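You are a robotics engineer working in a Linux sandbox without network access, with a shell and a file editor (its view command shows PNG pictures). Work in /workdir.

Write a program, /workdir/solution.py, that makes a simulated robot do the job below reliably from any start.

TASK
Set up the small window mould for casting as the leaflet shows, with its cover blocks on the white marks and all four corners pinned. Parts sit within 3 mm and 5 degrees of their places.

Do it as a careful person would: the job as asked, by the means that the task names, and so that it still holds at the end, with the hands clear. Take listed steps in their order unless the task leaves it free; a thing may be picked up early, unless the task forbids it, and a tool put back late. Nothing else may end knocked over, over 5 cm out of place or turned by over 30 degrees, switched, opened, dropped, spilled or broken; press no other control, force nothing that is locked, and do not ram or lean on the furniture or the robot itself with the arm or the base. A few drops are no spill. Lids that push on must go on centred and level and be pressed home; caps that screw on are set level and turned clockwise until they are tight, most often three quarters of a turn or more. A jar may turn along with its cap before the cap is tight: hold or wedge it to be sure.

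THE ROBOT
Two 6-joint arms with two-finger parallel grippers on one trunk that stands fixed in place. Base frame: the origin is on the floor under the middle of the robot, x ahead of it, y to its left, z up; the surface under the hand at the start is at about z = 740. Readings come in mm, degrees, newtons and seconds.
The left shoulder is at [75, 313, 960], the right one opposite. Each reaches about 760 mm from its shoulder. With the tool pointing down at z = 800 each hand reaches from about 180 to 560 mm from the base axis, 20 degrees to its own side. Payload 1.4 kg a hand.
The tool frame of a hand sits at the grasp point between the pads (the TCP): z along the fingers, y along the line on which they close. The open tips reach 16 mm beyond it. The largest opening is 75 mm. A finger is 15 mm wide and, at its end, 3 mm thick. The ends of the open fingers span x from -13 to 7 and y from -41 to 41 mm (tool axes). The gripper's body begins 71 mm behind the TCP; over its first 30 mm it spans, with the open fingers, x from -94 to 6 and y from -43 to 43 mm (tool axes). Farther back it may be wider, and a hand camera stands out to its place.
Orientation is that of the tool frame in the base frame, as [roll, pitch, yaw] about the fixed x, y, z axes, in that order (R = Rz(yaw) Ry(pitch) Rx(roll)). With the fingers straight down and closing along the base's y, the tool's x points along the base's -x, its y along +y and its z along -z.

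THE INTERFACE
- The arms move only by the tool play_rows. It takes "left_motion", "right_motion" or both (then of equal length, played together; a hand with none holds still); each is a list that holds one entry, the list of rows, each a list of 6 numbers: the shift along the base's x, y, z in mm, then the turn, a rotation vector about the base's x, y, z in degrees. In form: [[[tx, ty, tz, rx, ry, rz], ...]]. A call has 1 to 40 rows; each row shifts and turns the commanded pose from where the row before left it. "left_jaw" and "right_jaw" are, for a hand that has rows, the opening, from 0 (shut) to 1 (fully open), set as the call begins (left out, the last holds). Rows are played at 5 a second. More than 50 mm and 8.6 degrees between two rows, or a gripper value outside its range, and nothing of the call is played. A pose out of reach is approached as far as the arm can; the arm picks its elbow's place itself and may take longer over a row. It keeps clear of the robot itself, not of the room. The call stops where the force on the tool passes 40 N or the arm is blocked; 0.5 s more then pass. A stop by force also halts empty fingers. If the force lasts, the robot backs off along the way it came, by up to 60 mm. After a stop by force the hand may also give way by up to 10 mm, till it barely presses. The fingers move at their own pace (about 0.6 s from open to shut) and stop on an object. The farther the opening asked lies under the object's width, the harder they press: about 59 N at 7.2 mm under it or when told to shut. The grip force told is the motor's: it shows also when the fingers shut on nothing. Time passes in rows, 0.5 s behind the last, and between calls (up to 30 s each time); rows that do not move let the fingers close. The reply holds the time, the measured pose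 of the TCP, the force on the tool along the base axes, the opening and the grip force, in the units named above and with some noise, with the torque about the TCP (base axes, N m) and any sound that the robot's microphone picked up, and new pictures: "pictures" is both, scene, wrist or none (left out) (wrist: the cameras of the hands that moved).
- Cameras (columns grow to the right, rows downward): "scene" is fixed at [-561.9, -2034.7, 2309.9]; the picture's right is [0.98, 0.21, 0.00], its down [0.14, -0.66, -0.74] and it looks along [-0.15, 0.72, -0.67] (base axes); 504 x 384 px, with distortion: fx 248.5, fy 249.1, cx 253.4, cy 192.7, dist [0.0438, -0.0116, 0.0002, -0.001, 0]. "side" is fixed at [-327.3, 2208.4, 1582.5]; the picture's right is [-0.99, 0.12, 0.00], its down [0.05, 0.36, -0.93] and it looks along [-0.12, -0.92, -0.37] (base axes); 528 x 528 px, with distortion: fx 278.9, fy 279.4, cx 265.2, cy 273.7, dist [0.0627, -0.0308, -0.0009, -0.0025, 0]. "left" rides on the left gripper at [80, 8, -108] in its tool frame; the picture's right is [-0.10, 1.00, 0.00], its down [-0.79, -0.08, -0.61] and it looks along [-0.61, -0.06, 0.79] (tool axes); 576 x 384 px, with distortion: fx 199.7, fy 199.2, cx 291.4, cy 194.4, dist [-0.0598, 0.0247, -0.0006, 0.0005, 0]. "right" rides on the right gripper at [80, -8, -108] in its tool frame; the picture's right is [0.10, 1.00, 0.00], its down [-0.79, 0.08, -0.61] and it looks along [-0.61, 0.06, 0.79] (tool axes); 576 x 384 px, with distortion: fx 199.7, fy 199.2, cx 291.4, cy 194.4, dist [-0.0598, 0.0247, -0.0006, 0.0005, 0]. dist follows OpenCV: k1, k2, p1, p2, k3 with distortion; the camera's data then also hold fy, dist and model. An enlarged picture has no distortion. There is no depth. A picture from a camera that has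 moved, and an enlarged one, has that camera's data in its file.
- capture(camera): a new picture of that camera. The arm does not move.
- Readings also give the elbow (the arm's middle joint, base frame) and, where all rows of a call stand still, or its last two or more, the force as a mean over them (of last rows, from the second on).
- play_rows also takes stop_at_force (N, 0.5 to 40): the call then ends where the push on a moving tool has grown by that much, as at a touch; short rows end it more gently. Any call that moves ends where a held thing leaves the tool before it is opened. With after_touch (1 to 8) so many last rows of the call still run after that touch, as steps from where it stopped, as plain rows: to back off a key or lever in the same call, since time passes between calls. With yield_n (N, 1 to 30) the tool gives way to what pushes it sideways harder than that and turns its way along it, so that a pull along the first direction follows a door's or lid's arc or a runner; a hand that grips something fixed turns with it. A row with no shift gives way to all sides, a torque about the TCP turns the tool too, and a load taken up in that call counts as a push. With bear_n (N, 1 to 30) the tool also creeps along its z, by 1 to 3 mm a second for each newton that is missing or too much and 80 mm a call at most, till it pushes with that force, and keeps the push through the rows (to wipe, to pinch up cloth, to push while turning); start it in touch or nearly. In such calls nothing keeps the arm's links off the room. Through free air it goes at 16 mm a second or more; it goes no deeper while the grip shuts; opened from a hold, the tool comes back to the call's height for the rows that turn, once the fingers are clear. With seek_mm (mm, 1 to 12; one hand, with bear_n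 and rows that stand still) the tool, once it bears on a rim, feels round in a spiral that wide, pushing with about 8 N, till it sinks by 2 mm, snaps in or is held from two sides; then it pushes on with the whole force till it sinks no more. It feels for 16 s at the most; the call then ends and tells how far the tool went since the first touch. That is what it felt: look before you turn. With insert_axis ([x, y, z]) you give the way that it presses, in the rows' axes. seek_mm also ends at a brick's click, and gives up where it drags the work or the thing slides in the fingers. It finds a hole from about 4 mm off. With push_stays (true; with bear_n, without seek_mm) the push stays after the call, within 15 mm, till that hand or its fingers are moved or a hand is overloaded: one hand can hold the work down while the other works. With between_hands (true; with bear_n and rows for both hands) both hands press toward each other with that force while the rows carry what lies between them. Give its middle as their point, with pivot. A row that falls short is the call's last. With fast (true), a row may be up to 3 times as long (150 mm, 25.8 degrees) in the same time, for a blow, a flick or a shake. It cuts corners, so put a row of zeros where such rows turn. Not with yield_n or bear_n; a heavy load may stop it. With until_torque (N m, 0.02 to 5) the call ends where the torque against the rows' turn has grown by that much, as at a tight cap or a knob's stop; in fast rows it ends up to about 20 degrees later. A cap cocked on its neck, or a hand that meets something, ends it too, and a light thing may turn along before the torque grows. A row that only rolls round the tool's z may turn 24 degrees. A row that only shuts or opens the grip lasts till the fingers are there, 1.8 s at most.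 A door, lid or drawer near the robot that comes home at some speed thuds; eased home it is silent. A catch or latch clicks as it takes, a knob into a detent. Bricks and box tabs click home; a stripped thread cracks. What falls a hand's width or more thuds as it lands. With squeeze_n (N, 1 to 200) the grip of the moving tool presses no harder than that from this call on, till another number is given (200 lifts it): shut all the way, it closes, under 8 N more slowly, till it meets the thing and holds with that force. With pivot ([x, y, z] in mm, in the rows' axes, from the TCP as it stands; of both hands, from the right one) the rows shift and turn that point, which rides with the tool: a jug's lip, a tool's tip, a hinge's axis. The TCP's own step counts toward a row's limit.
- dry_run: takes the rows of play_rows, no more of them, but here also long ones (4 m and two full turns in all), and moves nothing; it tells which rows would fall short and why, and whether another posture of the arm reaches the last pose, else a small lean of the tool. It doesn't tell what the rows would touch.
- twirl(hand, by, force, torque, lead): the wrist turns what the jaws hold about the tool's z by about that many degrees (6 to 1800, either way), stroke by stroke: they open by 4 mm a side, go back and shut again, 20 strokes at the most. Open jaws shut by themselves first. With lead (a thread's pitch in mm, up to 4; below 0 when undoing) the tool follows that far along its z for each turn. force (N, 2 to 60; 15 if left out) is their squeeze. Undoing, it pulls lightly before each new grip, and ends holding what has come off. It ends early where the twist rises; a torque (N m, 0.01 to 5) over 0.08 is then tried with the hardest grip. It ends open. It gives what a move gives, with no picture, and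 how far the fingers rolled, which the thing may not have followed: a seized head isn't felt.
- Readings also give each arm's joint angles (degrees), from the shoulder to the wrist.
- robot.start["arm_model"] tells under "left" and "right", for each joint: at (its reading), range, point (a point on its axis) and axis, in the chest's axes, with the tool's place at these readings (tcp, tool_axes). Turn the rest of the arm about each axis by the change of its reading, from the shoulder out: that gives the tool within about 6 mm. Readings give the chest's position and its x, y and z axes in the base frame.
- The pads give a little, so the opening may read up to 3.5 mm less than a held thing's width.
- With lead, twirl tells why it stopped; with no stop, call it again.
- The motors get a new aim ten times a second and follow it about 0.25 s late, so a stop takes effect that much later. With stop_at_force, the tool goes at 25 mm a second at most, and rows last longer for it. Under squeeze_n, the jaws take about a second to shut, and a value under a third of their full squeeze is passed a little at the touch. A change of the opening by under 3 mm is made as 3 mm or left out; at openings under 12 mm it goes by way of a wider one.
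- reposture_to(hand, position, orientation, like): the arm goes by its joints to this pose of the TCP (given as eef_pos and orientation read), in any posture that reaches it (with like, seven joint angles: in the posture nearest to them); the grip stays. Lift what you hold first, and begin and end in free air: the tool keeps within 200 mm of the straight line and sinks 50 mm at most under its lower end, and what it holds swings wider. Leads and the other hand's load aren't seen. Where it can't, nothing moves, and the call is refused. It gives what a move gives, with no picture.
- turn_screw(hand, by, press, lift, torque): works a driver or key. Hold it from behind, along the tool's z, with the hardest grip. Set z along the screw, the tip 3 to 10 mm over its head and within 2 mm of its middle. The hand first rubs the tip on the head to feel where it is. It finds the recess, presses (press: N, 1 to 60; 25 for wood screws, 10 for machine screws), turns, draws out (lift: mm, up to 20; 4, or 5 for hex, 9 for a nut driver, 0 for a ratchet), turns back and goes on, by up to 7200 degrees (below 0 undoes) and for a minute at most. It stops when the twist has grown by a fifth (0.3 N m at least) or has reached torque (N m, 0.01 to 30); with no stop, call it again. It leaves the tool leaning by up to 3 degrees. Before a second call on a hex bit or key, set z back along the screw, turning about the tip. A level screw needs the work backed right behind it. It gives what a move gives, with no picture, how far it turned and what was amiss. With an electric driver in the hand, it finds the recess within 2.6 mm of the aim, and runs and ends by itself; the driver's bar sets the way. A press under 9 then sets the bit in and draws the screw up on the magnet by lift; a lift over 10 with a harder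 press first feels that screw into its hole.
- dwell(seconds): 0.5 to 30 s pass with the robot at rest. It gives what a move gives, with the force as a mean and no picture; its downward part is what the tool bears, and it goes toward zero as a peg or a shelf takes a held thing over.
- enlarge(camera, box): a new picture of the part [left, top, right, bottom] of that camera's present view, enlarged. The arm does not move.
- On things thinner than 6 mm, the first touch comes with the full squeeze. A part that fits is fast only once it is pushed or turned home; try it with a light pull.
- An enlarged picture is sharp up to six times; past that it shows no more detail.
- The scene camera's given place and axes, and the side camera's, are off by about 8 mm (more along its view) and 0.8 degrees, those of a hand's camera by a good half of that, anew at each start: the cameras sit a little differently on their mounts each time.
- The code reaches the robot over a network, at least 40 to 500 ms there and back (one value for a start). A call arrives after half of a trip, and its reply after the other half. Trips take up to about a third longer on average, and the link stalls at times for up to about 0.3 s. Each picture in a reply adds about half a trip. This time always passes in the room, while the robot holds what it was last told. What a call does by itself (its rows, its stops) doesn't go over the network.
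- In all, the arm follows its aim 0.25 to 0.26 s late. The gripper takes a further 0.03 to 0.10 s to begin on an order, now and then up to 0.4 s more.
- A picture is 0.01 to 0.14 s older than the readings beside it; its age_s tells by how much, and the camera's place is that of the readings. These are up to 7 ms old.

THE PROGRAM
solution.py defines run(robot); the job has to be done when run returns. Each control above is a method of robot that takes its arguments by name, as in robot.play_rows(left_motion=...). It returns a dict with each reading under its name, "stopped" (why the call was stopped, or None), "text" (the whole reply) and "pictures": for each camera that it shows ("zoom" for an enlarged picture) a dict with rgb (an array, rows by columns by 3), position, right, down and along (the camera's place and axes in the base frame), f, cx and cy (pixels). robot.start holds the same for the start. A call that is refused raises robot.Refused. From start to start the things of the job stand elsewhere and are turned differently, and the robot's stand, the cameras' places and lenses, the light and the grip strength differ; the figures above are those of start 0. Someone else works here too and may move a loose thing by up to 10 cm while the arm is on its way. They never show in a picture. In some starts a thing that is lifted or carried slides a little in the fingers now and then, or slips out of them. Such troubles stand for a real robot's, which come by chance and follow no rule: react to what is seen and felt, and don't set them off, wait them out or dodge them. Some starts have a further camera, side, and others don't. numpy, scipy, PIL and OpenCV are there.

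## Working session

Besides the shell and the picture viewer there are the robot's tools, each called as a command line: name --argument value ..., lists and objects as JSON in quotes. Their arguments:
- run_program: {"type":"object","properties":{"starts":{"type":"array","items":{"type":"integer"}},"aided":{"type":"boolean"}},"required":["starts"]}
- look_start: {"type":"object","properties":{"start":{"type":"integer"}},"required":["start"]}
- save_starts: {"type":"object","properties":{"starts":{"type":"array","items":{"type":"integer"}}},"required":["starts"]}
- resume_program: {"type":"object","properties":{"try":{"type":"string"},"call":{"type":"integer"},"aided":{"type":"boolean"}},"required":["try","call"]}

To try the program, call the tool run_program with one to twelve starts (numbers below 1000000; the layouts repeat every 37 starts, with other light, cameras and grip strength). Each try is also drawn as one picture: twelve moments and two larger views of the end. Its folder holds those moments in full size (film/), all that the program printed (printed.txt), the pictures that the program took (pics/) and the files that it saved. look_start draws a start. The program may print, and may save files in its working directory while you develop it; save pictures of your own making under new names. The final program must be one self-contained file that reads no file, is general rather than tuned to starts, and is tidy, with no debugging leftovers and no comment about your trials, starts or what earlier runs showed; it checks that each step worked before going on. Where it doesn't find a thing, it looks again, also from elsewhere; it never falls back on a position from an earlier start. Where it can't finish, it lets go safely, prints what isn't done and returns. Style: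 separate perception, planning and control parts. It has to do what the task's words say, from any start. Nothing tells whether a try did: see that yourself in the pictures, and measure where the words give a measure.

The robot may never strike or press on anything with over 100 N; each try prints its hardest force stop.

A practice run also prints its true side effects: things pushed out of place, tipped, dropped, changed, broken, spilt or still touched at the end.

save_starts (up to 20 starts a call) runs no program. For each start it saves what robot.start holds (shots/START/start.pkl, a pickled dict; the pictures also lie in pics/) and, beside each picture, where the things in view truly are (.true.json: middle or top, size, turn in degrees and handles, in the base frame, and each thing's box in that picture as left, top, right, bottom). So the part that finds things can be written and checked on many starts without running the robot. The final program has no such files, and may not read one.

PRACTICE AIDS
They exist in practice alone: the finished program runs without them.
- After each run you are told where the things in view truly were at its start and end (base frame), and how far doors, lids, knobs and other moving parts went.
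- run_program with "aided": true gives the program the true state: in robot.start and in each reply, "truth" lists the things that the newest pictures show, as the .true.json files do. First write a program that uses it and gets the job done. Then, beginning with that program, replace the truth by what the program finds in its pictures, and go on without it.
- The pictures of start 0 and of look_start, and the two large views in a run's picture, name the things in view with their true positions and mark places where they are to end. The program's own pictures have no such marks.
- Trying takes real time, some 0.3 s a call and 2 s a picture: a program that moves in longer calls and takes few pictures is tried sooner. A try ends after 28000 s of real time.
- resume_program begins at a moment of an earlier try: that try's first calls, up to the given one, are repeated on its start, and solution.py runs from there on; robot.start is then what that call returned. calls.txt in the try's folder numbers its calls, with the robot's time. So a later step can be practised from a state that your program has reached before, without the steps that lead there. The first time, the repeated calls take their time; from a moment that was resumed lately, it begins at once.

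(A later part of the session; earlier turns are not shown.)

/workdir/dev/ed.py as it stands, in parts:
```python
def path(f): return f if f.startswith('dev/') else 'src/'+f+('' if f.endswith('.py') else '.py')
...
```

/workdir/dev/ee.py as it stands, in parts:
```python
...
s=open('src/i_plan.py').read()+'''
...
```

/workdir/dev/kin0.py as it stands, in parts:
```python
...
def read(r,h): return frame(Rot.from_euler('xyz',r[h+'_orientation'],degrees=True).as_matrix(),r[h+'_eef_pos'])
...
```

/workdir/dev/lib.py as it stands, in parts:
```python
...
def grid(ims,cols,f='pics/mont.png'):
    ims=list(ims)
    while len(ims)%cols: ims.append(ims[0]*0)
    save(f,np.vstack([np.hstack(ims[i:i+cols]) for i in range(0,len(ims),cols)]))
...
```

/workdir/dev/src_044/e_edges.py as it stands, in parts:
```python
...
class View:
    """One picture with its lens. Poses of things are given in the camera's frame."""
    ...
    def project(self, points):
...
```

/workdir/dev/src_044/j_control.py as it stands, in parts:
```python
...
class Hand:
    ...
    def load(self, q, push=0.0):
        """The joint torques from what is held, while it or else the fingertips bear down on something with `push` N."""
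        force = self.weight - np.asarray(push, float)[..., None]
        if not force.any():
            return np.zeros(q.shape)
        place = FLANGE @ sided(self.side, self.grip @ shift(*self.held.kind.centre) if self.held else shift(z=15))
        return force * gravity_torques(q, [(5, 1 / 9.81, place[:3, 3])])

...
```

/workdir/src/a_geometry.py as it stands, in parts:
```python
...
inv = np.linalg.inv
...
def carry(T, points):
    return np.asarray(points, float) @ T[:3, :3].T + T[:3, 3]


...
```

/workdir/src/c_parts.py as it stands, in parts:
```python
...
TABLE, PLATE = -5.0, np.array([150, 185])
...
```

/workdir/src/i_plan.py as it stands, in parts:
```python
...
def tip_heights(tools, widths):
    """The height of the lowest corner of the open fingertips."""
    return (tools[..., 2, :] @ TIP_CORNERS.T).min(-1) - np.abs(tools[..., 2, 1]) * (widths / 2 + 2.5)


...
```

```bash
cd /workdir; cat dev/pk.py; grep -n "stock corner pin" runs/045_start32/log.txt | head -3 | cut -c1-400; sed -n '/^MOVE 1153/,/^MOVE 1221/p' runs/045_start32/log.txt | cut -c1-200 | grep -v "look\|stock" | head -50
```

```text
# picks of small things: lean, lag before closing, outcome
import sys,re; sys.path.insert(0,'dev')
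from lib import *
np.set_printoptions(precision=1,suppress=True,linewidth=200)
R=[]
for run in sys.argv[1:]:
  for d in sorted(glob.glob(f'runs/{run}_start*')):
    D=pickle.load(open(d+'/data.pkl','rb')); Ms=models_of(D); L=open(d+'/log.txt').read().split('\n')
    for i,l in enumerate(L):
        m=re.match(r'MOVE (\d+) (\w+) (\w+) (\w)\w+ risk(\S+) (\[.*?\]) lean(\d+) .*askew(\d)',l)
        if not m: continue
        C=[k for k,c in enumerate(D['calls']) if c['n']>int(m[1]) and 'close_on' in c['by']]
        nxt=[int(x.split()[1]) for x in L[i+1:] if x.startswith('MOVE')][:1] or [9999]
        if not C or D['calls'][C[0]]['n']>nxt[0]: continue
        c=D['calls'][C[0]-1]; M=Ms[c['side']]; want=c['aim']-c['bias']+c['load']/Hand.STIFFNESS
        lag=step(M.tool(want,c['load']),M.tool(c['q'],c['load'])); ok=any(x.startswith('  picked') for x in L[i+1:i+9])
        R.append((m[3],int(m[7]),int(m[8]),ok,lag[2],norm(lag[:2]),c['q'][2],d[5:],m[1]))
for k in ('block','pin','rod','bar','frame','wall'):
    for lo,hi in ((0,25),(25,39),(39,47),(47,70)):
        S=[r for r in R if r[0]==k and lo<=r[1]<hi and not r[2]]
        if S: z=np.array([r[4] for r in S]); print(k,lo,hi,'n',len(S),'ok',sum(r[3] for r in S),'lagz %.1f±%.1f max %.1f'%(z.mean(),z.std(),z.max()),'fails',[(r[7],r[8],round(r[4],1),round(r[6])) for r in S if not r[3]].__repr__().replace('np.float64',''))
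print('rough',[(r[0],r[1],r[3],round(float(r[4]),1)) for r in R if r[2]])
8:  stock corner pin [((202.0), (171.0), (0.73), (0.85)), ((338.0), (196.0), (0.74), (0.81)), ((213.0), (348.0), (0.83), (0.55))] SHORT
14:  stock corner pin [((190.0), (171.0), (0.63), (0.85)), ((333.0), (203.0), (0.62), (0.8)), ((257.0), (246.0), (0.6), (0.4))] FALLEN
32:  stock corner pin [((190.0), (170.0), (0.6), (0.51)), ((333.0), (203.0), (0.62), (0.47))] FALLEN
MOVE 1153 corner pin left risk14.2 [260. 199.] lean31 -> [-94. 420.] lean10 stage grip[-6.9  0.  10.9] askew0
    settle 1156 x1 [ 0.6 -0.   1.3  0.5 -0.1  0.5]
      measure n212 sup0.78 sc64 d[-0.7  0.6  0.  -0.1  0.   3.3] sig[0.7 0.6 0.3] cam[-0.1 -0.2 -0.3] err[-0.5 -0.5 -0.1] yaw0 tilt91
    settle 1160 x2 [-0.1  0.9  0.8  0.1  0.1  0.1]
    settle 1165 x4 [-0.7  0.  -3.2  0.1  0.4 -0.2]
  picked 1167 opening 16.4
STOP 1168 stopped in row 6 (left hand): the held thing left the tool; the commanded pose is now the measured one
the left arm stopped: stopped in row 6 (left hand): the held thing left the tool; the commanded pose is now the measured one
RECOVER 1168 [('corner pin', True, 0.0), (None, False, 43.7)]
STATE 1170 cpu 675
      measure n227 sup0.87 sc69 d[ 1.3  0.5 -2.2 -0.8  6.5 -2.5] sig[1.4 1.3 1.4] cam[ 0.  -0.1  0.1] err[ 1.1  0.4 -3.3] yaw21 tilt91
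      measure n203 sup0.82 sc62 d[ 0.3 -2.4  0.1 -0.6  0.6  0.4] sig[0.8 0.7 1.1] cam[-0.   0.5  0.5] err[ 1.4 -1.9 -3.1] yaw25 tilt91
  IDENT 1184 corner pin at [286. 200.   4.] z-axis [ 0.1  1.  -0. ] err[-0.4 -0.5 -0.1] yaw25 tilt91
MOVE 1184 corner pin left risk17.5 [286. 200.] lean46 -> [-130.  388.] lean10 stage grip[-6.9  0.  13.6] askew0
    settle 1187 x1 [ 0.7 -0.3  1.4  0.  -0.2  0.1]
      measure n251 sup0.76 sc68 d[-1.5  0.3  0.  -0.3  0.   1.9] sig[0.9 0.8 0.3] cam[-0.1 -0.4 -0.4] err[-1.6 -0.2 -0. ] yaw1 tilt91
    settle 1190 x1 [-0.7 -0.1 -1.2  0.  -0.1 -0. ]
    settle 1195 x4 [-1.4  0.8 -3.2  0.   0.7 -0. ]
a corner pin is not where it was
STATE 1198 cpu 694
      measure n204 sup0.84 sc69 d[ 1.4  1.  -3.3 -0.2 -0.3 -1.5] sig[1.4 0.6 1.5] cam[0.  0.1 0.3] err[ 3.1 -1.6 -4.8] yaw58 tilt91
      measure n208 sup0.86 sc70 d[-0.6  0.8  0.2  2.5  1.8  1.6] sig[1.2 0.8 1.2] cam[-0.9 -2.  -0.6] err[ 2.8 -0.8 -5.1] yaw11 tilt91
  IDENT 1212 corner pin at [363. 205.   4.] z-axis [-0.2  1.  -0. ] err[ 0.  -0.1 -0.1] yaw11 tilt91
      measure n105 sup0.57 sc17 d[ 5.7 -2.5  3.3  0.6 -0.8  6.9] sig[0.8 1.  2.3] cam[ 0. -0. -0.] err[-226.5  -70.2   11.2] yaw-52 tilt91
      measure n193 sup0.37 sc3 d[-1.4 -0.3 -1.4  0.1 -1.2  0.3] sig[0.6 0.3 1.4] cam[-0. -0.  0.] err[ 10.1 -39.5 -32.2] yaw-23 tilt0
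  IDENT 1218 no corner pin at [139. 135.  15.]
      measure n227 sup0.79 sc66 d[-2.  -0.   0.1 -0.5 -0.1  0.5] sig[0.9 0.6 0.3] cam[-0.1 -0.3 -0.8] err[-1.9 -0.1  0. ] yaw90 tilt91
MOVE 1221 corner pin left risk25.1 [361. 205.] lean58 -> [ -98. -228.] lean17 stage grip[ 3.8 -2.3 19.3] askew1
```

```bash
cd /workdir; cat > dev/q4.py <<'EOF'
# pin picks: tilt of closing axis, modelled tip height at closing, outcome
import sys,re; sys.path.insert(0,'dev')
from lib import *
np.set_printoptions(precision=1,suppress=True,linewidth=200)
R=[]
for run in sys.argv[1:]:
  for d in sorted(glob.glob(f'runs/{run}_start*')):
    D=pickle.load(open(d+'/data.pkl','rb')); L=open(d+'/log.txt').read().split('\n')
    for i,l in enumerate(L):
        m=re.match(r'MOVE (\d+) corner pin (\w)\w+ risk(\S+) (\[.*?\]) lean(\d+) .*grip\[(.*)\] askew(\d)',l)
        if not m or m[7]=='1': continue
        C=[k for k,c in enumerate(D['calls']) if c['n']>int(m[1]) and 'close_on' in c['by']]
        j=next((k for k in range(i+1,len(L)) if L[k].startswith('MOVE')),len(L)); nxt=int(L[j].split()[1]) if j<len(L) else 9999
        if not C or D['calls'][C[0]]['n']>nxt: continue
        c=D['calls'][C[0]-1]; T=c['tool']; op=D['calls'][C[0]]['opening']
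        if T[2,3]>22: continue
        S=[s for s in D['shots'] if s['n']<c['n']][-1]; P=S['measures'][-1]['after'] if S['measures'] else None
        if P is None or abs(P[2,2])>.5: continue
        g=carry(inv(T),carry(P,(0,0,39.5)))
        left=any('left the tool' in x and 'row 6' in x or 'row 5' in x and 'left the tool' in x for x in L[i:i+12]); ok=any(x.startswith('  picked') for x in L[i+1:i+10]) and not left
        R.append((abs(np.degrees(np.arcsin(T[2,1]))),int(m[5]),tip_heights(T,np.array(c['opening']-9))-TABLE,g,op,ok,d[5:],m[1]))
for r in sorted(R,key=lambda r:r[0]):
    if r[0]>8 or not r[5]: print('roll %2.0f lean %2d tip %4.1f'%r[:3],*r[3:])
S=[r for r in R if r[0]<=8]; print('level',len(S),sum(r[5] for r in S),'tip',np.percentile([r[2] for r in S],[5,25,50,75,95]))
EOF
python dev/q4.py 033 035 037 044 045
```

```text
Traceback (most recent call last):
  File "/workdir/dev/q4.py", line 12, in <module>
    C=[k for k,c in enumerate(D['calls']) if c['n']>int(m[1]) and 'close_on' in c['by']]
                              ~^^^^^^^^^
KeyError: 'calls'
```

```bash
cd /workdir; ls runs | sed 's/_start/ /' | awk '{a[$1]=a[$1]" "$2} END{for(k in a)print k,a[k]}' | sort | tail -14; python dev/q4.py 035 037 044 045
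```

```text
032  0 4 6 9
033  12 3 5 9
034  5
035  15 3 5 9
036  3
037  1 10 11 19 2 3 7 8
038  1
039  1
040  1
041  1
042  1
043  5
044  1 11 15 16 19 29 32 5
045  15 32Traceback (most recent call last):
  File "/workdir/dev/q4.py", line 12, in <module>
    C=[k for k,c in enumerate(D['calls']) if c['n']>int(m[1]) and 'close_on' in c['by']]
                              ~^^^^^^^^^
KeyError: 'calls'
```

```bash
cd /workdir; python dev/q4.py 037 044 045
```

```text
roll  0 lean 42 tip  6.6 [-0.9 -0.  17.6] 0.0 False 037_start8 603
roll  0 lean 42 tip  6.6 [-0.6 -1.1 17.9] 0.0 False 037_start8 579
roll  0 lean 42 tip  6.1 [-0.1 -0.3 17.6] 0.0 False 037_start8 555
roll  0 lean 28 tip  0.0 [-3.1  1.7 10.3] 16.4 False 037_start2 1021
roll  0 lean 43 tip  6.1 [ 1.3 -0.5 15.6] 15.9 False 037_start3 809
roll  1 lean 42 tip  7.4 [-2.   4.1 17.9] 0.0 False 037_start19 743
roll 15 lean 37 tip  0.4 [-0.9  1.1 13.8] 16.2 True 037_start8 811
roll 15 lean 31 tip  1.2 [ 0.1  1.7 13.5] 16.4 True 037_start2 1049
roll 15 lean 32 tip  1.8 [ 0.1  0.4 13.9] 16.3 True 037_start10 968
roll 15 lean 18 tip  4.1 [-1.2  0.5 14.6] 15.8 True 037_start19 872
roll 15 lean 47 tip  2.7 [ 1.5 -0.5 14.9] 16.2 True 044_start15 787
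roll 15 lean 18 tip  6.6 [-1.3 -0.3 17.1] 15.9 True 037_start3 784
roll 15 lean 25 tip  1.8 [ 0.9 -0.4 13.6] 16.5 True 044_start19 765
roll 15 lean 45 tip  0.6 [-2.2  0.1 15.7] 16.0 True 037_start19 895
roll 15 lean 41 tip  1.2 [ 0.5 -1.2 13.3] 16.2 True 044_start11 871
roll 30 lean 30 tip  2.2 [-0.1  0.7 15.1] 16.4 True 037_start2 1119
roll 30 lean 48 tip  2.8 [ 2.8 -2.6 15.6] 15.8 True 037_start8 843
roll 30 lean 45 tip  3.4 [ 2.8 -3.4 16.3] 15.5 True 037_start8 775
roll 30 lean 40 tip  4.5 [ 0.5  3.8 17.7] 0.0 False 044_start11 909
roll 30 lean 31 tip  2.5 [-1.  -2.3 14.4] 16.4 False 045_start32 1153
roll 30 lean 30 tip  2.4 [-0.2 -1.5 13.9] 16.7 True 044_start11 986
roll 30 lean 31 tip  4.3 [ 0.6  2.8 16.1] 0.0 False 044_start11 962
roll 31 lean 44 tip  5.2 [ 1.  -4.8 18.7] 0.0 False 044_start11 937
roll 46 lean 46 tip  2.8 [ 0.1 -3.4 16. ] 0.0 False 045_start32 1184
level 41 35 tip [1.3 3.8 4.7 6.1 8. ]
```

```bash
cd /workdir; sed -n 1,62p runs/045_start32/log.txt | cut -c1-170 | grep -v "stock [lsbgrc][ohari]" | head -60; cat dev/v3.py | head -30; sed -n 1,203p src/g_chart.py
```

```text
  stock pin block [((211.0), (265.0), (0.76), (0.66))] 
    look 77 l fix[-1.3  0.2 -0.   0.1 -0.1 -0.1]
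    look 79 l fix[-0.5 -0.6 -0.4  0.2 -0.1  0. ]
    look 81 l free
    look 83 l free
    look 86 l fix[-1.1 -1.3 -0.8  0.1  0.1 -0.2]
      measure n223 sup0.82 sc69 d[ 6.4  5.9 -2.  -0.3 -1.6  2.9] sig[0.5 0.8 1.6] cam[-0. -0. -0.] err[-3.8  5.5 10.7] yaw-78 tilt91
    look 89 l fix[ 0.3 -0.6 -0.2 -0.1 -0.1  0.2]
      measure n123 sup0.41 sc3 d[ 3.1 -4.6 -9.   2.5  3.4 15.9] sig[0.6 0.4 0.8] cam[-0.1  0.   0.3] err[2.  1.7 1.1] yaw-19 tilt91
  IDENT 89 no corner pin at [197. 176.  14.]
    look 92 l free
      measure n246 sup0.67 sc47 d[ -3.6  -9.9  -5.5  -3.1  -9.3 174.8] sig[1.7 1.4 1.7] cam[1.2 0.3 1.1] err[-9.5 -2.7 11.9] yaw-31 tilt91
    look 95 l fix[-1.4 -1.6  1.   0.1  0.  -0.1]
      measure n195 sup0.40 sc7 d[ 2.4  1.5 -1.2  5.2  6.9 36.2] sig[1.2 0.9 1.2] cam[-0.  -0.1  0.3] err[-0.9 -0.4  9.7] yaw-13 tilt91
  IDENT 95 no corner pin at [329. 193.  16.]
    look 98 l fix[-0.3 -0.4 -0.9 -0.   0.1  0. ]
      measure n205 sup0.69 sc44 d[-2.  -3.1 -2.1  7.   3.1 16.7] sig[1.6 0.5 1.9] cam[-0.   0.1  0.2] err[  38.2 -108.6   31.6] yaw51 tilt91
    look 101 l fix[-0.6  1.1  0.3  0.1 -0.   0.1]
      measure n115 sup0.28 sc-6 d[ -0.8   4.1  -6.   86.8 -51.1 -92.8] sig[0.9 0.9 1.4] cam[-0.1 -0.3 -0.4] err[ 32.4 -95.7  16.2] yaw-66 tilt91
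  IDENT 101 no corner pin at [255. 243.  36.]
    look 104 r fix[-0.4  0.7  0.4  0.1 -0.1 -0. ]
    look 106 r fix[ 0.5  0.8 -0.7  0.1  0.2 -0. ]
    look 110 l fix[ 0.2 -1.   0.1 -0.1 -0.1 -0.2]
      measure n202 sup0.84 sc67 d[ 2.9  2.1 -2.8  7.  -0.3  5.5] sig[1.  0.2 1.6] cam[-0.  0.  0.] err[ -27.8 -180.9   10.7] yaw49 tilt91
    look 113 l fix[-0.2  0.5  1.8  0.2 -0.2 -0.2]
      measure n163 sup0.50 sc14 d[  3.2   5.5 -12.3  67.8 -60.2 -77.5] sig[0.3 0.7 0.9] cam[-0.   0.   0.1] err[-142.9   -8.9  -11.9] yaw8 tilt91
  IDENT 113 no corner pin at [193. 172.  14.]
    look 116 l fix[ 0.2  0.1  1.4 -0.1 -0.2  0.1]
      measure n191 sup0.79 sc54 d[  -0.9   -7.1   -9.5    3.1   14.4 -179.3] sig[1.3 0.5 1.7] cam[0.  0.1 1.2] err[-5.9 -0.   7.3] yaw70 tilt91
    look 119 l fix[ 0.   0.   0.5 -0.  -0.1 -0.1]
      measure n222 sup0.77 sc61 d[-0.6  1.2 -1.4 -0.5  0.2 -0.2] sig[0.9 0.4 1.1] cam[ 0.1 -0.2  0.4] err[ 108.4 -155.8    6. ] yaw-5 tilt91
  IDENT 119 corner pin at [335. 196.   4.] z-axis [0.1 1.  0. ] err[ 112.5 -156.7   -0.2] yaw-5 tilt91
    look 121 l fix[-0.6  0.7  0.4 -0.  -0.1  0.1]
    look 123 l fix[-0.4 -0.   1.5 -0.1 -0.2  0. ]
    look 125 l fix[-0.7  0.9 -0.2 -0.1 -0.   0.1]
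    look 127 l fix[-0.2  0.2 -0.5  0.1  0.   0.1]
    look 130 l fix[ 0.1  0.3 -0.3 -0.  -0.  -0. ]
      measure n211 sup0.80 sc65 d[  0.3  -6.9  -0.4  -6.4  -5.  -99.6] sig[1.4 0.7 1.8] cam[-0.1  0.2  0.2] err[-9.1  3.5 13.3] yaw80 tilt91
    look 133 l free
      measure n225 sup0.40 sc8 d[-0.1 -0.1 -1.1 -0.6 -0.3 -0.7] sig[1.3 0.8 1.4] cam[ 1.  -0.2  0.9] err[-9.3  3.5 12.3] yaw86 tilt91
  IDENT 133 no corner pin at [330. 199.  17.]
    look 136 l free
      measure n161 sup0.48 sc13 d[ 0.4 -0.  -0.7  7.1  3.2  5.9] sig[1.8 1.4 2.1] cam[ 0.  -0.1  0.1] err[-68.5  49.   21.7] yaw-41 tilt91
  IDENT 136 no corner pin at [263. 244.  27.]
    look 139 r fix[-0.6 -0.4  0.3  0.1 -0.1  0.1]
    look 141 r fix[ 0.7  0.2  0.2  0.1  0.1 -0.1]
    look 143 r fix[-0.2 -0.4  0.  -0.  -0.   0.3]
    look 145 r fix[-0.5 -1.1 -0.2  0.1 -0.1  0.1]
    look 149 l free
      measure n223 sup0.79 sc59 d[ 2.5 -6.4 -5.1  1.6  2.7 -4.7] sig[1.4 1.4 1.4] cam[0.3 2.1 0.4] err[-7.6 -1.1  7.3] yaw31 tilt91
import sys; sys.path.insert(0,'dev')
from lib import *
ims=[]; W=int(os.environ.get('W',432))
for a in sys.argv[1:]:
    if a.startswith('runs/'): S,D=load2(a)
    else:
        n,_,k=a.partition(':'); L=show_measure(S[int(n)]); L=[L[int(c)] for c in k] if k else L
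        ims+=[cv2.resize(i,(W,W*2//3),interpolation=cv2.INTER_AREA) for i in L]
grid(ims,int(os.environ.get('C',3)))


# ============================================================================ perception: finding things on the bench

BENCH = np.array([(x, y, TABLE) for x in range(-200, 401, 30) for y in range(-630, 631, 30)], float)
OFF_MOULD = (np.abs(BENCH[:, 0]) > 160) | (np.abs(BENCH[:, 1]) > 195)
MOULD_FEATURES = np.array([(x, y, 0.0) for x in (-110, 0, 110) for y in (-130, 0, 130)])


def view_worth(cameras, points, screens):
    """How well each camera shows each point: 1 if near, from above and clear of the hand.

    screens are (shape, pose, margin) of what else may be in the way.
    """
    rays = points - cameras[:, None, :3, 3]
    local, distance = rays @ cameras[:, :3, :3], norm(rays, axis=2)
    x, y = np.moveaxis(local[..., :2] / np.maximum(local[..., 2:], 1), 2, 0)
    shown = (np.abs(x) < 1.35) & (y > -0.92) & (y < np.minimum(-0.18 + 1.1 * np.abs(x), 0.33))
    for shape, pose, margin in screens:
        local = carry(inv(pose), points)
        for row, eye in zip(shown, carry(inv(pose), cameras[:, :3, 3])):
            row[row] = ~shape.hides(eye, local[row], margin)
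    return shown * np.clip((560 - distance) / 200, 0, 1) * np.clip((-rays[..., 2] / distance - 0.45) / 0.3, 0, 1)


def wood_tones(shot, things):
    """The tones of the bench's top in this shot, or None if it shows little of it."""
    cells = BENCH[OFF_MOULD][shot.shows(BENCH[OFF_MOULD], things)]
    if len(cells) < 60:
        return None
    u, v = shot.views[0].project(carry(inv(shot.camera), cells)).round().astype(int).T
    return np.median(shot.tones[v, u], axis=0)


def look_up(grid, low, cell, places):
    cells = np.clip((places - low) / cell, 0, np.array(grid.shape) - 1).astype(int)
    return grid[cells[..., 0], cells[..., 1]]


class Chart:
    """Part of the bench from above, as several shots show it. Rows run along x, columns along y."""

    CELL, COARSE = 2.5, 8

    def __init__(self, shots, trunk, low=(-240, -660), high=(440, 660)):
        self.shots, self.trunk, self.low, self.layers = shots, trunk, np.array(low, float), {}
        self.size = np.ceil((np.array(high) - low) / self.CELL / self.COARSE).astype(int)

    def bareness(self):
        """A function that tells which (x, y) places show the bench's bare wood."""
        return functools.partial(look_up, self.layer(None, TABLE) > 0.3, self.low, self.CELL)

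    def layer(self, colour, z):
        """At each cell of this height, the share of the views in which it has the colour."""
        if (colour, z) not in self.layers:
            grid = self.low + (np.indices(self.size).reshape(2, -1).T + 0.5) * self.CELL * self.COARSE
            points, size = np.c_[grid, np.full(len(grid), z)], tuple(self.size[::-1] * self.COARSE)
            total, weights = 0.0, 0.002
            for shot in self.shots:
                rays, view = points - shot.camera[:3, 3], shot.views[0]
                local, distance = rays @ shot.camera[:3, :3], norm(rays, axis=1)
                weight = np.clip((650 - distance) / 300, 0, 1) ** 2 * np.clip(-3 * rays[:, 2] / distance - 1, 0, 1)
                weight *= local[:, 2] > 0.42 * distance
                back = inv(self.trunk.pose)
                weight *= ~self.trunk.kind.shape.hides(carry(back, shot.camera[:3, 3]), carry(back, points), 12)
                if weight.any():
                    pixels = cv2.resize(view.project(local).reshape(*self.size, 2).astype(np.float32), size)
                    seen = cv2.remap(np.dstack([shot.tint(colour), shot.unmasked]), pixels, None, cv2.INTER_LINEAR)
                    weight = cv2.resize(weight.reshape(self.size).astype(np.float32), size) * seen[..., 1] ** 2
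                    total, weights = total + weight * seen[..., 0], weights + weight
            self.layers[colour, z] = (total / weights + np.zeros(size[::-1])).astype(np.float32)
        return self.layers[colour, z]

    def guesses(self, kind, rest, count):
        """The likeliest (score, pose) of a thing that rests so, from its colour inside its footprint and not around."""
        corners = carry(rest, kind.painted.corners)
        low, high = corners.min(0), corners.max(0)
        levels = [(low[2] + high[2]) / 2] if high[2] - low[2] < 21 else [low[2] + 1.5, high[2] - 1.5]
        pool = 1 if kind.small or len(levels) == 1 else 2
        middle, reach = (low + high) / 2 * (1, 1, 0), int((norm(high[:2] - low[:2]) / 2 + 15) / self.CELL / pool)
        flat_grid = (np.indices((2 * reach + 1,) * 2).reshape(2, -1).T - reach) * self.CELL * pool + middle[:2]
        stencils = []
        for z in levels:
            distance = kind.painted.distance(carry(inv(rest), np.c_[flat_grid, np.full(len(flat_grid), z)]))
            inside, around = distance < 1.2 * pool - 0.4, (distance > 4) & (distance < 10)
            stencil = (inside / inside.sum() - 0.7 * around / around.sum()).reshape(2 * reach + 1, -1)
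            layer = cv2.resize(self.layer(kind.colour, round(z, 1)), None, fx=1 / pool, fy=1 / pool, interpolation=cv2.INTER_AREA)
            stencils.append((layer, stencil.astype(np.float32)))
        period = 360 if len(kind.symmetries) == 1 else 180
        yaws = np.linspace(0, period, max(int(period * reach / 100), 1) if kind.painted is kind.shape else 1, endpoint=False)
        best, best_yaw = np.zeros_like(stencils[0][0]), np.zeros_like(stencils[0][0])
        for yaw in yaws:
            turn = cv2.getRotationMatrix2D((reach, reach), yaw, 1)
            score = np.mean([cv2.filter2D(layer, -1, cv2.warpAffine(stencil, turn, stencil.shape), borderType=cv2.BORDER_CONSTANT)
                             for layer, stencil in stencils], axis=0)
            best_yaw[score > best], best = yaw, np.maximum(best, score)
        labels, number = ndimage.label((best == ndimage.maximum_filter(best, 7)) & (best > 0.15), np.ones((3, 3)))
        peaks = np.rint(ndimage.center_of_mass(best, labels, np.arange(number) + 1)).astype(int)
        peaks = sorted(peaks, key=lambda cell: -best[tuple(cell)])[:count]
        return [(best[tuple(cell)], flat(*self.low + (cell + 0.5) * self.CELL * pool, 0, best_yaw[tuple(cell)]) @ shift(*-middle) @ rest)
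                for cell in peaks]


def distances_between(thing, other):
    """How far the points along each thing's edges are from the other thing; negative if inside."""
    if norm(thing.centre - other.centre) > thing.kind.radius + other.kind.radius + 30:
        return np.array([30.0])
    return np.concatenate([b.kind.shape.distance(carry(inv(b.pose) @ a.pose, a.kind.outline)) for a, b in ((thing, other), (other, thing))])


def is_possible(thing, things, strict=True):
    """Whether the thing can be where it seems to be, beside the things that are known."""
    x, y, _ = thing.centre
    if not (-215 < x < 430 and abs(y) < 655):
        return False
    if is_standing_pin(thing):
        holders = [(t.centre, 45) for t in things if t.kind is PIN_BLOCK] + [(goal[:3, 3], 7) for goal in PIN.goals]
        if not any(norm((place - thing.centre)[:2]) < reach for place, reach in holders):
            return False
        things = [other for other in things if other.kind is PIN]
    for other in (other for other in things if other.kind is not TRUNK):
        apart = distances_between(thing, other)
        if other.kind is thing.kind and (norm(other.centre - thing.centre) < 9 or np.mean(apart < 2) > 0.35):
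            return False
        if apart.min() < (-1.2 if strict and other.kind in (LONG_WALL, SHORT_WALL, ROD) else -3.5):
            return False
    return True


def ground_map(things):
    """A function that tells the height of the highest known surface at (x, y) places."""
    low, cell, heights = np.array([-260, -700]), 2.0, np.full((380, 700), TABLE, np.float32)
    solids = [carry(t.pose, solid) for t in things if t.kind not in (TRUNK, BENCH_BACK) for solid in t.kind.shape.solids]
    for solid in sorted(solids, key=lambda solid: solid[:, 2].max()):
        outline = cv2.convexHull(((solid[:, :2] - low) / cell)[:, ::-1].astype(np.int32))
        cv2.fillConvexPoly(heights, outline, float(solid[:, 2].max()))
    return functools.partial(look_up, heights, low, cell)


def come_to_rest(thing, ground, leeway, slopes=(0,)):
    """Lays the thing on what is under it, at one of the slopes. Tells whether that was within `leeway` of its height."""
    points, centre = carry(thing.pose, thing.kind.painted.points[::3]), thing.centre
    heights, arms = ground(points[:, :2]), (points - centre)[:, :2]
    near = heights < points[:, 2].min() + leeway + np.max(slopes) * norm(arms, axis=1)
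    tilts = np.array(list(itertools.product(slopes, slopes)))
    rises = (np.where(near, heights, TABLE) - points[:, 2] - tilts @ arms.T).max(1)
    best = np.argmin(rises + 10 * norm(tilts, axis=1))
    about_y, about_x = np.degrees(np.arctan(tilts[best])) * (-1, 1)
    thing.pose = nudged(thing.pose, centre, (0, 0, rises[best], about_x, about_y, 0))
    return abs(rises[best]) < leeway


def bed_down(thing, cov, ground):
    """Corrects the pose of a small thing, whose covariance is cov, if it seems to lie flat on what is under it."""
    kind, centre = thing.kind, thing.centre
    ups = (np.array(kind.lies)[:, None] @ kind.symmetries)[..., 2, :3].reshape(-1, 3) @ thing.pose[:3, :3].T
    tilt = np.degrees(np.cross(ups[np.argmax(ups[:, 2])], Z))
    level = Thing(kind, nudged(thing.pose, centre, np.r_[0, 0, 0, tilt]))
    if norm(tilt) < 13 and come_to_rest(level, ground, 7):
        thing.pose = shift(*cov[:2, 2] / cov[2, 2] * (level.centre - centre)[2]) @ level.pose


def best_shots(shots, thing, things, count=3):
    points = carry(thing.pose, thing.kind.outline[::3])
    worth = [shot.shows(points, things, thing).mean() / max(norm(thing.centre - shot.camera[:3, 3]), 200) ** 2
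             if shot.shows(points).any() else 0 for shot in shots]
    return [shots[i] for i in np.argsort(worth)[::-1][:count] if worth[i] > 0.25 * max(worth)]


def laid_out(chart, kind, things):
    """Guessed (score, thing) of a kind, lying tidily on the bench or in its holder."""
    ground, guesses = ground_map(things), []
    holder_known = any(t.kind is (PIN_BLOCK if kind is PIN else RACK) for t in things)
    for rest in kind.stored if kind.shape.endless else kind.rests[:1] + kind.stored:
        for score, pose in chart.guesses(kind, shift(z=TABLE) @ rest, 40):
            held_up = rest is kind.rests[0] or not holder_known or come_to_rest(Thing(kind, pose), ground, 6)
            if held_up and (np.abs(carry(pose, kind.centre)[:2]) > PLATE).any():
                guesses.append((score, Thing(kind, pose)))
    return guesses


def strewn(chart, kind, things):
    """Guessed (score, thing) of a kind, lying anyhow and on anything."""
    ground, guesses = ground_map(things), []
    slopes = (0,) if kind.small else np.linspace(-0.3, 0.3, 31)
    for rest in kind.lies[:1] if kind.small else kind.lies:
        alike = []
        for level in TABLE + np.arange(0, 61 if kind.small or kind.shape.endless else 41, 10):
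            for score, pose in chart.guesses(kind, shift(z=level) @ rest, 12):
                thing = Thing(kind, pose)
                if come_to_rest(thing, ground, 8, slopes):
                    alike.append((score, thing))
        for score, thing in sorted(alike, key=lambda guess: -guess[0]):
            if not any(np.less(thing.misfit(other.pose), (9, 180 if kind.small else 8)).all() for _, other in guesses):
                guesses.append((score, thing))
    return guesses


def loose_spread(thing):
    """The covariance of a pose that has been guessed for a thing lying anyhow."""
    return spread_of((2.5, 2.5, 2.5, 4, 4, 10) if thing.kind.small else (5, 5, 3, 6, 2, 1.5), rot('z', yaw_of(thing.pose)))
```

```bash
cd /workdir; cat > dev/q5.py <<'EOF'
# crops of raw shots around a world point: python dev/q5.py runs/X x,y,z half n n n
import sys; sys.path.insert(0,'dev')
from lib import *
D=pickle.load(open(sys.argv[1]+'/data.pkl','rb')); P=np.array(eval(sys.argv[2]),float); half=float(sys.argv[3]); ims=[]
for r in D['shots']:
    if str(r['n']) in sys.argv[4:] or (not sys.argv[4:]):
        p=dict(r['pics'][0]); im=cv2.imdecode(p['rgb'],1); p['rgb']=im[:,:,::-1]; v=View(p); cam=r.get('camera',r['camera0']); L=carry(inv(cam),P)
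        u=v.project(L[None])[0]; h=half*200/L[2]; s=160/h
        c=cv2.warpAffine(im,np.array([[s,0,160-s*u[0]],[0,s,160-s*u[1]]]),(320,320),flags=cv2.INTER_CUBIC); cv2.putText(c,f"{r['n']} {cam[:3,3].round()}",(3,14),0,.45,(0,0,255),1); ims.append(c)
grid(ims,int(os.environ.get('C',4)))
EOF
python dev/q5.py runs/045_start32 240,240,10 110 77 79 81 83 98 101 121 123; cp pics/mont.png /tmp/m1.png; grep -n "look" runs/045_start15/log.txt | sed -n '/look 19/,/look 25/p' | head -20
```

```text
85:    look 193 r fix[-0.5  0.4  0.3  0.1  0.  -0. ]
94:    look 204 l fix[-0.4  0.5  0.1 -0.2  0.2 -0.1]
95:    look 206 l fix[-0.1  0.9  0.3  0.  -0.  -0.1]
96:    look 208 l fix[-0.3 -0.2 -0.4  0.  -0.2  0.1]
97:    look 210 l fix[ 0.2 -0.5  0.6 -0.  -0.1  0.1]
99:    look 213 l fix[-0.  -0.4  0.3 -0.1  0.   0. ]
102:    look 216 l fix[-0.1 -0.7  0.5  0.  -0.  -0.1]
105:    look 219 r fix[-0.1  1.4 -0.1 -0.1 -0.   0.1]
106:    look 221 r fix[ 0.5  0.2 -0.7  0.  -0.1  0.2]
107:    look 223 r fix[ 0.3  0.5 -1.4  0.   0.3  0.1]
109:    look 226 r free
113:    look 231 r free
118:    look 239 r fix[-0.   0.2  0.2 -0.  -0.1 -0.1]
122:    look 250 r fix[-0.4 -0.  -0.3  0.2 -0.   0. ]
```

View /tmp/m1.png

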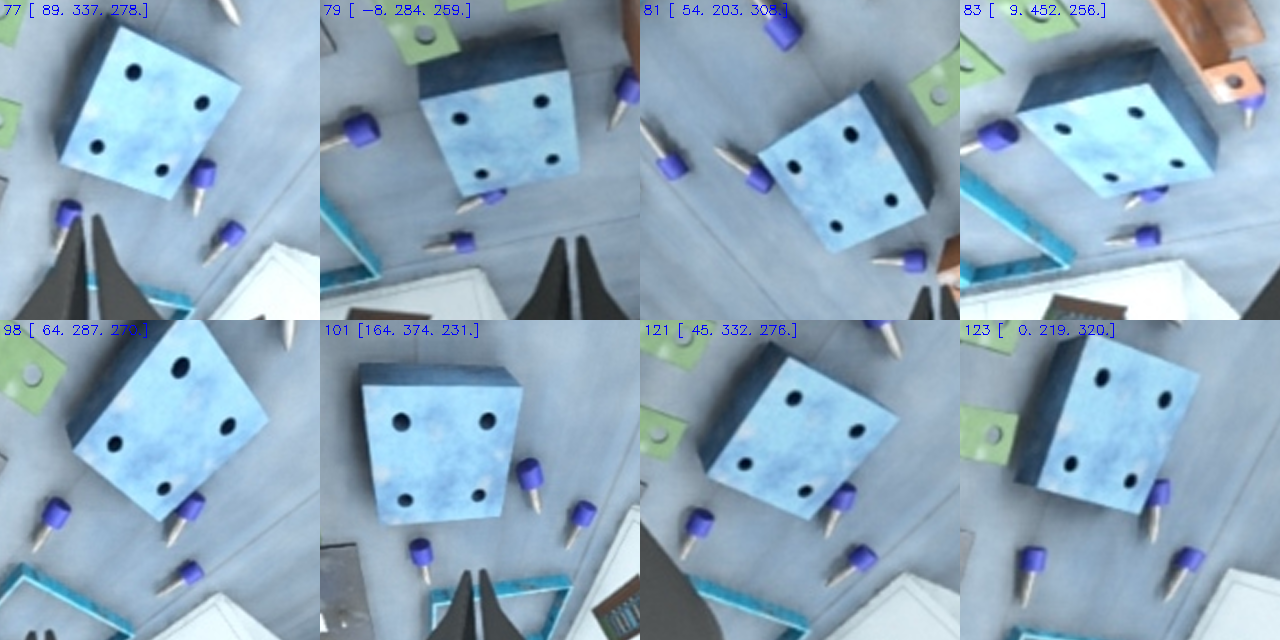

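```bash
cd /workdir; sed -i 's/im=cv2.imdecode(p\[.rgb.\],1); p\[.rgb.\]=im\[:,:,::-1\]/im=cv2.imdecode(p["rgb"],1)[:,:,::-1].copy(); p["rgb"]=im/' dev/q5.py; cat dev/lib.py | cut -c1-220; python dev/q5.py runs/045_start15 -47,-6,8 110 204 206 208 210 219 221 223 239; sed -n '/^class Shot/,/^def fix_camera/p' src/f_shots.py | head -120
```

```text
import glob,os,pickle,json,time,sys
_root=os.path.dirname(os.path.dirname(os.path.abspath(__file__)))
for _f in sorted(glob.glob(_root+'/src/*.py')): exec(compile(open(_f).read(),_f,'exec'))
np.set_printoptions(precision=2,suppress=True,linewidth=170)
def loadpic(f):
    d=json.load(open(f.replace('.png','.json')))
    for k in ('position','right','down','along'): d[k]=np.array(d[k])
    d['rgb']=cv2.imread(f)[:,:,::-1].copy()
    return d
def given(p):
    U,_,V=np.linalg.svd(np.c_[p['right'],p['down'],p['along']]); return frame(U@V,p['position'])
def save(f,rgb): cv2.imwrite(f,np.ascontiguousarray(rgb[:,:,::-1]))
def overlay(view,sights,x,k=1,w=None):
    im=cv2.resize(view.rgb,None,fx=k,fy=k,interpolation=cv2.INTER_CUBIC); n=0
    for s in sights:
        if s.view is not view: continue
        if not s.choose(x): continue
        s.slopes(x,np.eye(7))
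        st,ex=s.scan(4); good=(st*np.exp(-.5*(ex/.7)**2)).max(1)>.3
        for u,g in zip(s.pixels,good):
            a,b=np.rint((u+.5)*k-.5).astype(int); im[b:b+(2 if k>1 else 1),a:a+(2 if k>1 else 1)]=(0,255,0) if g else (255,0,0)
    return im
def grid(ims,cols,f='pics/mont.png'):
    ims=list(ims)
    while len(ims)%cols: ims.append(ims[0]*0)
    save(f,np.vstack([np.hstack(ims[i:i+cols]) for i in range(0,len(ims),cols)]))
def fit_geometry(builder,P,fixed,obs,widths=(2.5,2,1.5,1,1,.8),prior=1.5,blockers=lambda o:[],verbose=True):
    """obs: list of dict(views=[View], rel=pose in camera)."""
    P=dict(P); names=[k for k in P if k not in fixed]
    for width in widths:
        B=Shape(*builder(P)); V0=B.corners; dV=[]
        for k in names:
            Q=dict(P);Q[k]+=.01; dV.append((corners_of(*builder(Q))-V0)/.01)
        dV=np.array(dV); dP=dV[:,B.ends[:,0]]*(1-B.fraction)[None,:,None]+dV[:,B.ends[:,1]]*B.fraction[None,:,None]
        H=np.eye(len(names))/prior**2; g=np.zeros(len(names)); keep=[]; sup=[]; rs=[]
        for o in obs:
            Js=[];Ks=[];ws=[];ms=[]
            for v in o['views']:
                s=Sight(v,B,lambda x:o['rel']@twist(x),blockers(o))
                if not s.choose(np.zeros(6)): continue
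                J=np.stack([s.offsets(.001*c)/.001 for c in np.eye(6)],1)
                K=np.stack([((v.project(carry(o['rel'],B.points[s.index]+.01*d[s.index]))-s.pixels)*s.normal).sum(1)/.01 for d in dP],1)
                st,ex=s.scan(int(3*width)+2); w=st*np.exp(-.5*(ex/width)**2); k=w.argmax(1); r=np.arange(len(k))
                Js.append(J);Ks.append(K);ws.append(w[r,k]);ms.append(np.clip(ex[r,k],-20,20))
            if not Js: continue
            J,K,w,m=np.vstack(Js),np.vstack(Ks),np.hstack(ws),np.hstack(ms)
            A=inv(J.T@(J*w[:,None])+np.eye(6)*.1); Bm=J.T@(K*w[:,None]); b=J.T@(w*m)
            H+=K.T@(K*w[:,None])-Bm.T@A@Bm; g+=K.T@(w*m)-Bm.T@A@b; keep.append((o,A,Bm,b)); sup.append(np.mean(w>.3)); rs.append(np.sqrt((w*m*m).sum()/w.sum()))
        d=np.linalg.solve(H,g)*1.3
        for k,x in zip(names,d): P[k]+=x
        for o,A,Bm,b in keep: o['rel']=o['rel']@twist(A@(b*1.3-Bm@d))
        if verbose: print('w',width,'sup',np.mean(sup).round(3),'rms',np.mean(rs).round(3),'maxstep',np.abs(d).max().round(2))
    sg=np.sqrt(np.diag(inv(H)))
    print(', '.join(f'{k}={P[k]:.2f}'+(f'(±{s:.2f})' if s>.1 else '') for k,s in zip(names,sg)))
    return P
def survey(s):
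    D=pickle.load(open(f'runs/010_start{s}/data.pkl','rb'))
    for d in D:
        for p in d['pics']: p['rgb']=cv2.imdecode(p['rgb'],1)
    return D
SURVEYED=[0,1,3,5,8,10,12,15,16,20,30,34]
def loadrun(f):
    D=pickle.load(open(f,'rb'))
    for d in D:
        for p in d['pics']: p['rgb']=cv2.imdecode(p['rgb'],1)
    return D

def corners_of(S,O=(),bores=()): return np.vstack(list(S)+list(O)+[ring(x,y,z,r) for _,x,y,*e,r in bores for z in e])
def loaddata(f):
    D=pickle.load(open(f+'/data.pkl','rb'))
    for d in D['shots']:
        for p in d['pics']: p['rgb']=cv2.imdecode(p['rgb'],1)
    return D
def reshot(d,camera=None):
    return Shot(d['pics'],d.get('camera',d['camera0']) if camera is None else camera,d.get('cov',d['cov0']),d['seat'],d['opening'])
def triangulate(rays):
    A=sum(np.eye(3)-np.outer(d,d) for o,d in rays); b=sum((np.eye(3)-np.outer(d,d))@o for o,d in rays); return np.linalg.solve(A,b)
def truth_of(D):
    out={}
    for d in D['shots']:
        for t in d['truth'] or []: out[t['name'],tuple(np.round(t['centre'][:2]))]=t
    return list(out.values())
NAMES={'cover block':BLOCK,'ribbed rod':ROD,'short grille bar':BAR,'core frame':FRAME,'long mould wall':LONG_WALL,'short mould wall':SHORT_WALL,'corner pin':PIN,'bar rest':RACK,'pin block':PIN_BLOCK}
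def models_of(D):
    out={}
    for h,m in D['models'].items(): out[h]=ArmModel(h,np.eye(4)); out[h].__dict__.update(m); 'offset' in m or [out[h].refit() for _ in range(3)]
    return out
def true_things(D):
    T=truth_of(D); b=[t for t in T if t['name']=='mould pallet']; out=[]
    if b: W=inv(flat(*b[0]['centre'][:2],745,b[0]['yaw']+90))
    else:
        p=np.mean([inv(m.stand)[:2,3] for m in models_of(D).values()],0); W=inv(flat(*(np.round((p-(20,0))/50)*50+(30,0)),745))
    for t in T:
        k=NAMES.get(t['name'])
        if k is None: continue
        x,y,z=t['centre']; a=t['yaw']
        if k is PIN: P=flat(x,y,z,a+270)@frame(rot('y',90))@shift(0,0,-23) if t['tilt']>45 else flat(x,y,z-23,a)
        elif k in(ROD,BAR): P=flat(x,y,z,a)
        elif k is RACK: P=flat(x,y,740,a+90)
        else: P=flat(x,y,740,a)@shift(0,{LONG_WALL:-13.5,SHORT_WALL:-13}.get(k,0),0)
        out.append(Thing(k,W@P))
    return W,out
RUNS={0:'runs/022_start0',**{s:f'runs/023_start{s}' for s in range(2,13)}}
def shots_of(D):
    Ms=models_of(D); out=[]
    for d in D['shots']:
        sh=reshot(d,d['camera'] if d.get('fixed') else Ms[d['side']].camera(d['q'])); sh.n=d['n']; sh.side=d['side']
        if not d.get('fixed'): sh.cov=Ms[d['side']].camera_spread(d['q'])
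        out.append(sh)
    return out

KINDS={k.name:k for k in STEPS+(RACK,PIN_BLOCK,MOULD,TRUNK,BENCH_BACK)}
def load2(f):
    D=pickle.load(open(f+'/data.pkl','rb')); return {d['n']:d for d in D['shots']},D
def shot2(d):
    pics=[dict(p,rgb=cv2.imdecode(p['rgb'],1)[:,:,::-1]) for p in d['pics']]
    sh=Shot(pics,d.get('camera',d['camera0']),d.get('cov',d['cov0']),d['seat'],d['opening']); sh.n=d['n']
    if 'hands' in d: sh.hands=[(s,p,m) for s,(p,m) in zip([PALM,FINGERS[1],FINGERS[-1]]*2,d['hands'])]
    things=[Thing(KINDS[n],P) for n,P,g in d['things']]
    for t,(n,P,g) in zip(things,d['things']): t.goal=P if g else None
    return sh,things
def show_measure(d,k=-1,which='after'):
    sh,things=shot2(d); ims=[]
    if not d['measures']: return [v.rgb for v in sh.views]
    m=d['measures'][k]; t=things[m['index']]; t.pose=m[which]; sh.camera=m['camera2' if which=='after' else 'camera']
    S=sh.sights(t.kind.shape,lambda x:inv(sh.camera)@t.pose,sh.blockers(things,t),gap=3)
    for v in sh.views:
        im=overlay(v,S,np.zeros(7)).copy(); im=cv2.resize(im,(576,384)); cv2.putText(im,str(d['n']),(5,20),0,.7,(255,255,0),2); ims.append(im)
    return ims
def show_all(d,k=0,scale=1):
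    sh,things=shot2(d); v=sh.views[k]
    S=[s for t in things if t.kind not in(TRUNK,BENCH_BACK) for s in sh.sights(t.kind.shape,lambda x,t=t:inv(sh.camera)@t.pose,sh.blockers(things,t),gap=3)]
    return overlay(v,S,np.zeros(7),scale).copy()
def load_state(run,n):
    src=open(_root+'/dev/hooks.py').read(); env=dict(globals(),JOB=[None],WORLD=[None])
    exec(src[src.index('def thaw'):src.index("@hook(Job,'review')")],env)
    return env['thaw'](pickle.load(open(f'{_root}/runs/{run}/'+(f'state{n:04d}.pkl' if n else 'last.pkl'),'rb')),None)
class Shot:
    """The pictures that a hand's camera took from one place, and that place (camera) with its covariance."""

    def __init__(self, pictures, camera, cov, seat, opening):
        self.views, self.camera, self.cov = [View(picture) for picture in pictures], camera, cov
        self.fixed, self.wood, self.hands, self.tints = False, None, [], {}
        self.add_hand(inv(seat), opening)

    def add_hand(self, tool, opening):
        """Takes note of a hand in the picture; tool is its pose in the camera's frame."""
        self.hands += [(PALM, tool, 0)] + [(FINGERS[s], tool @ shift(y=s * opening / 2), 1.2) for s in (1, -1)]

    def blockers(self, things, skip=None):
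        """(shape, pose in the camera's frame, margin) of the hands and the things."""
        back = inv(self.camera)
        return self.hands + [(t.kind.shape, back @ t.pose, {MOULD: 0, TRUNK: 5}.get(t.kind, 0.7)) for t in things if t is not skip]

    def sights(self, shape, pose, blockers, **options):
        """One Sight of the shape for each picture; pose(x) is in the camera's frame."""
        found = []
        for view in self.views:
            turn = inv(view.stated) @ self.views[0].stated
            found.append(Sight(view, shape, lambda x, turn=turn: turn @ pose(x),
                               [(other, turn @ place, margin) for other, place, margin in blockers], **options))
        return found

    def shows(self, points, things=(), skip=None):
        """Which of the world's points are in the picture and not hidden."""
        local = carry(inv(self.camera), points)
        seen = self.views[0].shows(local)
        for shape, place, margin in self.blockers(things, skip):
            back = inv(place)
            seen[seen] = ~shape.hides(back[:3, 3], carry(back, local[seen]), margin)
        return seen

    def tones(self):
        """For each pixel the logarithms of red over green, of blue over green and of green."""
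        red, green, blue = np.log(cv2.GaussianBlur(self.views[0].image, (0, 0), 0.7) + 4).transpose(2, 0, 1)
        return np.dstack([red - green, blue - green, green])

    def unmasked(self):
        """1 where a pixel is clear of the hand."""
        view = self.views[0]
        pixels = np.mgrid[4:view.height:8, 4:view.width:8][::-1].reshape(2, -1).T
        far, clear = 1000 * view.rays(pixels), np.ones(len(pixels), bool)
        for shape, place, margin in self.blockers(()):
            clear &= ~shape.hides(inv(place)[:3, 3], carry(inv(place), far), margin + 2)
        return cv2.resize(clear.reshape(view.height // 8, -1).astype(np.float32), (view.width, view.height)) ** 4

    def tint(self, colour):
        """How much each pixel has a kind's colour, 0 to 1; without a colour, how much it is like bare wood."""
        if colour not in self.tints:
            self.tints = {colour: self._tint(colour)}
        return self.tints[colour]

    def _tint(self, colour):
        red, blue, light = (self.tones - self.wood).astype(np.float32).transpose(2, 0, 1)
        saturation = np.hypot(red, blue)
        if colour is None:
            return np.clip(2.5 - saturation / 0.035, 0, 1) * np.clip(4 + light / 0.2, 0, 1)
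        hue, width, least, most = colour
        tint = np.clip(2 - np.abs(wrap(np.degrees(np.arctan2(blue, red)) - hue)) / width, 0, 1)
        tint *= np.clip(1.3 * (saturation / least - 1), 0, 1) * np.clip(6 - 5 * saturation / most, 0, 1)
        return tint * np.clip(3 + light / 0.25, 0, 1) if least < 0.06 else tint

    def on_level(self, pixels, z):
        rays = self.views[0].rays(pixels) @ self.camera[:3, :3].T
        return self.camera[:3, 3] + rays * ((z - self.camera[2, 3]) / np.minimum(rays[:, 2:], -1e-3))


def white_marks(shot, level):
    """Places on the level of small white patches on a dark ground, the likeliest first."""
    white = cv2.GaussianBlur(shot.views[0].image.min(2), (0, 0), 0.8)
    ground = cv2.medianBlur(white.astype(np.uint8), 41).astype(np.float32)
    count, labels, stats, centres = cv2.connectedComponentsWithStats(((white > 1.45 * ground + 10) & (white > 110)).astype(np.uint8))
    found = []
    for i in (i for i in range(1, count) if stats[i, 4] >= 12):
        p = shot.on_level(centres[i] + np.array([(0, 0), (1, 0), (0, 1)]), level)
        area = stats[i, 4] * norm(np.cross(p[1] - p[0], p[2] - p[0]))
        patch = (labels == i).astype(np.uint8)
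        rim = cv2.dilate(patch, np.ones((13, 13))) > cv2.dilate(patch, np.ones((5, 5)))
        dark = np.percentile(white[rim], 80) / np.percentile(white[patch > 0], 70)
        if 150 < area < 1500 and dark < 0.68 and norm(p[0, :2] - shot.camera[:2, 3]) < 700:
            found.append((min(area, 700) * (1 - dark), p[0, :2]))
    return [place for _, place in sorted(found, key=lambda mark: -mark[0])]


def find_mould(shot):
    """The mould's pose, from pairs of white marks checked by its edges, or None."""
    marks, guesses = white_marks(shot, 0.0)[:5], []
    for (a, b), (i, j) in itertools.product(itertools.combinations(marks, 2), itertools.permutations(range(4), 2)):
        span = MARKS[j] - MARKS[i]
        if i < 2 and abs(norm(b - a) / norm(span) - 1) < 0.13:
            yaw = np.degrees(np.arctan2(*(b - a)[::-1]) - np.arctan2(*span[::-1]))
            pose = flat(*((a + b) / 2 - rot('z', yaw)[:2, :2] @ (MARKS[i] + MARKS[j]) / 2), 0, wrap(yaw, 180))
            places = carry(pose, np.c_[MARKS, np.zeros(4)])[:, :2]
            guesses.append((sum(max(0, 1 - norm(places - mark, axis=1).min() / 35) for mark in marks), pose))
    for _, pose in sorted(guesses, key=lambda guess: -guess[0])[:8]:
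        for spread in ([8, 8, 10, 2.5, 2.5, 3], [3, 3, 4, 1, 1, 1]):
            seen = inv(shot.camera) @ pose
            fit = Fit(shot.sights(MOULD.shape, lambda x: seen @ twist(x), shot.hands, gap=4), spread_of(spread))
            pose = pose @ twist(fit.x)
        if fit.support > 0.62 and fit.count > 150:
            return pose
    return None


def fix_camera(shot, things, widen=2.0):
```

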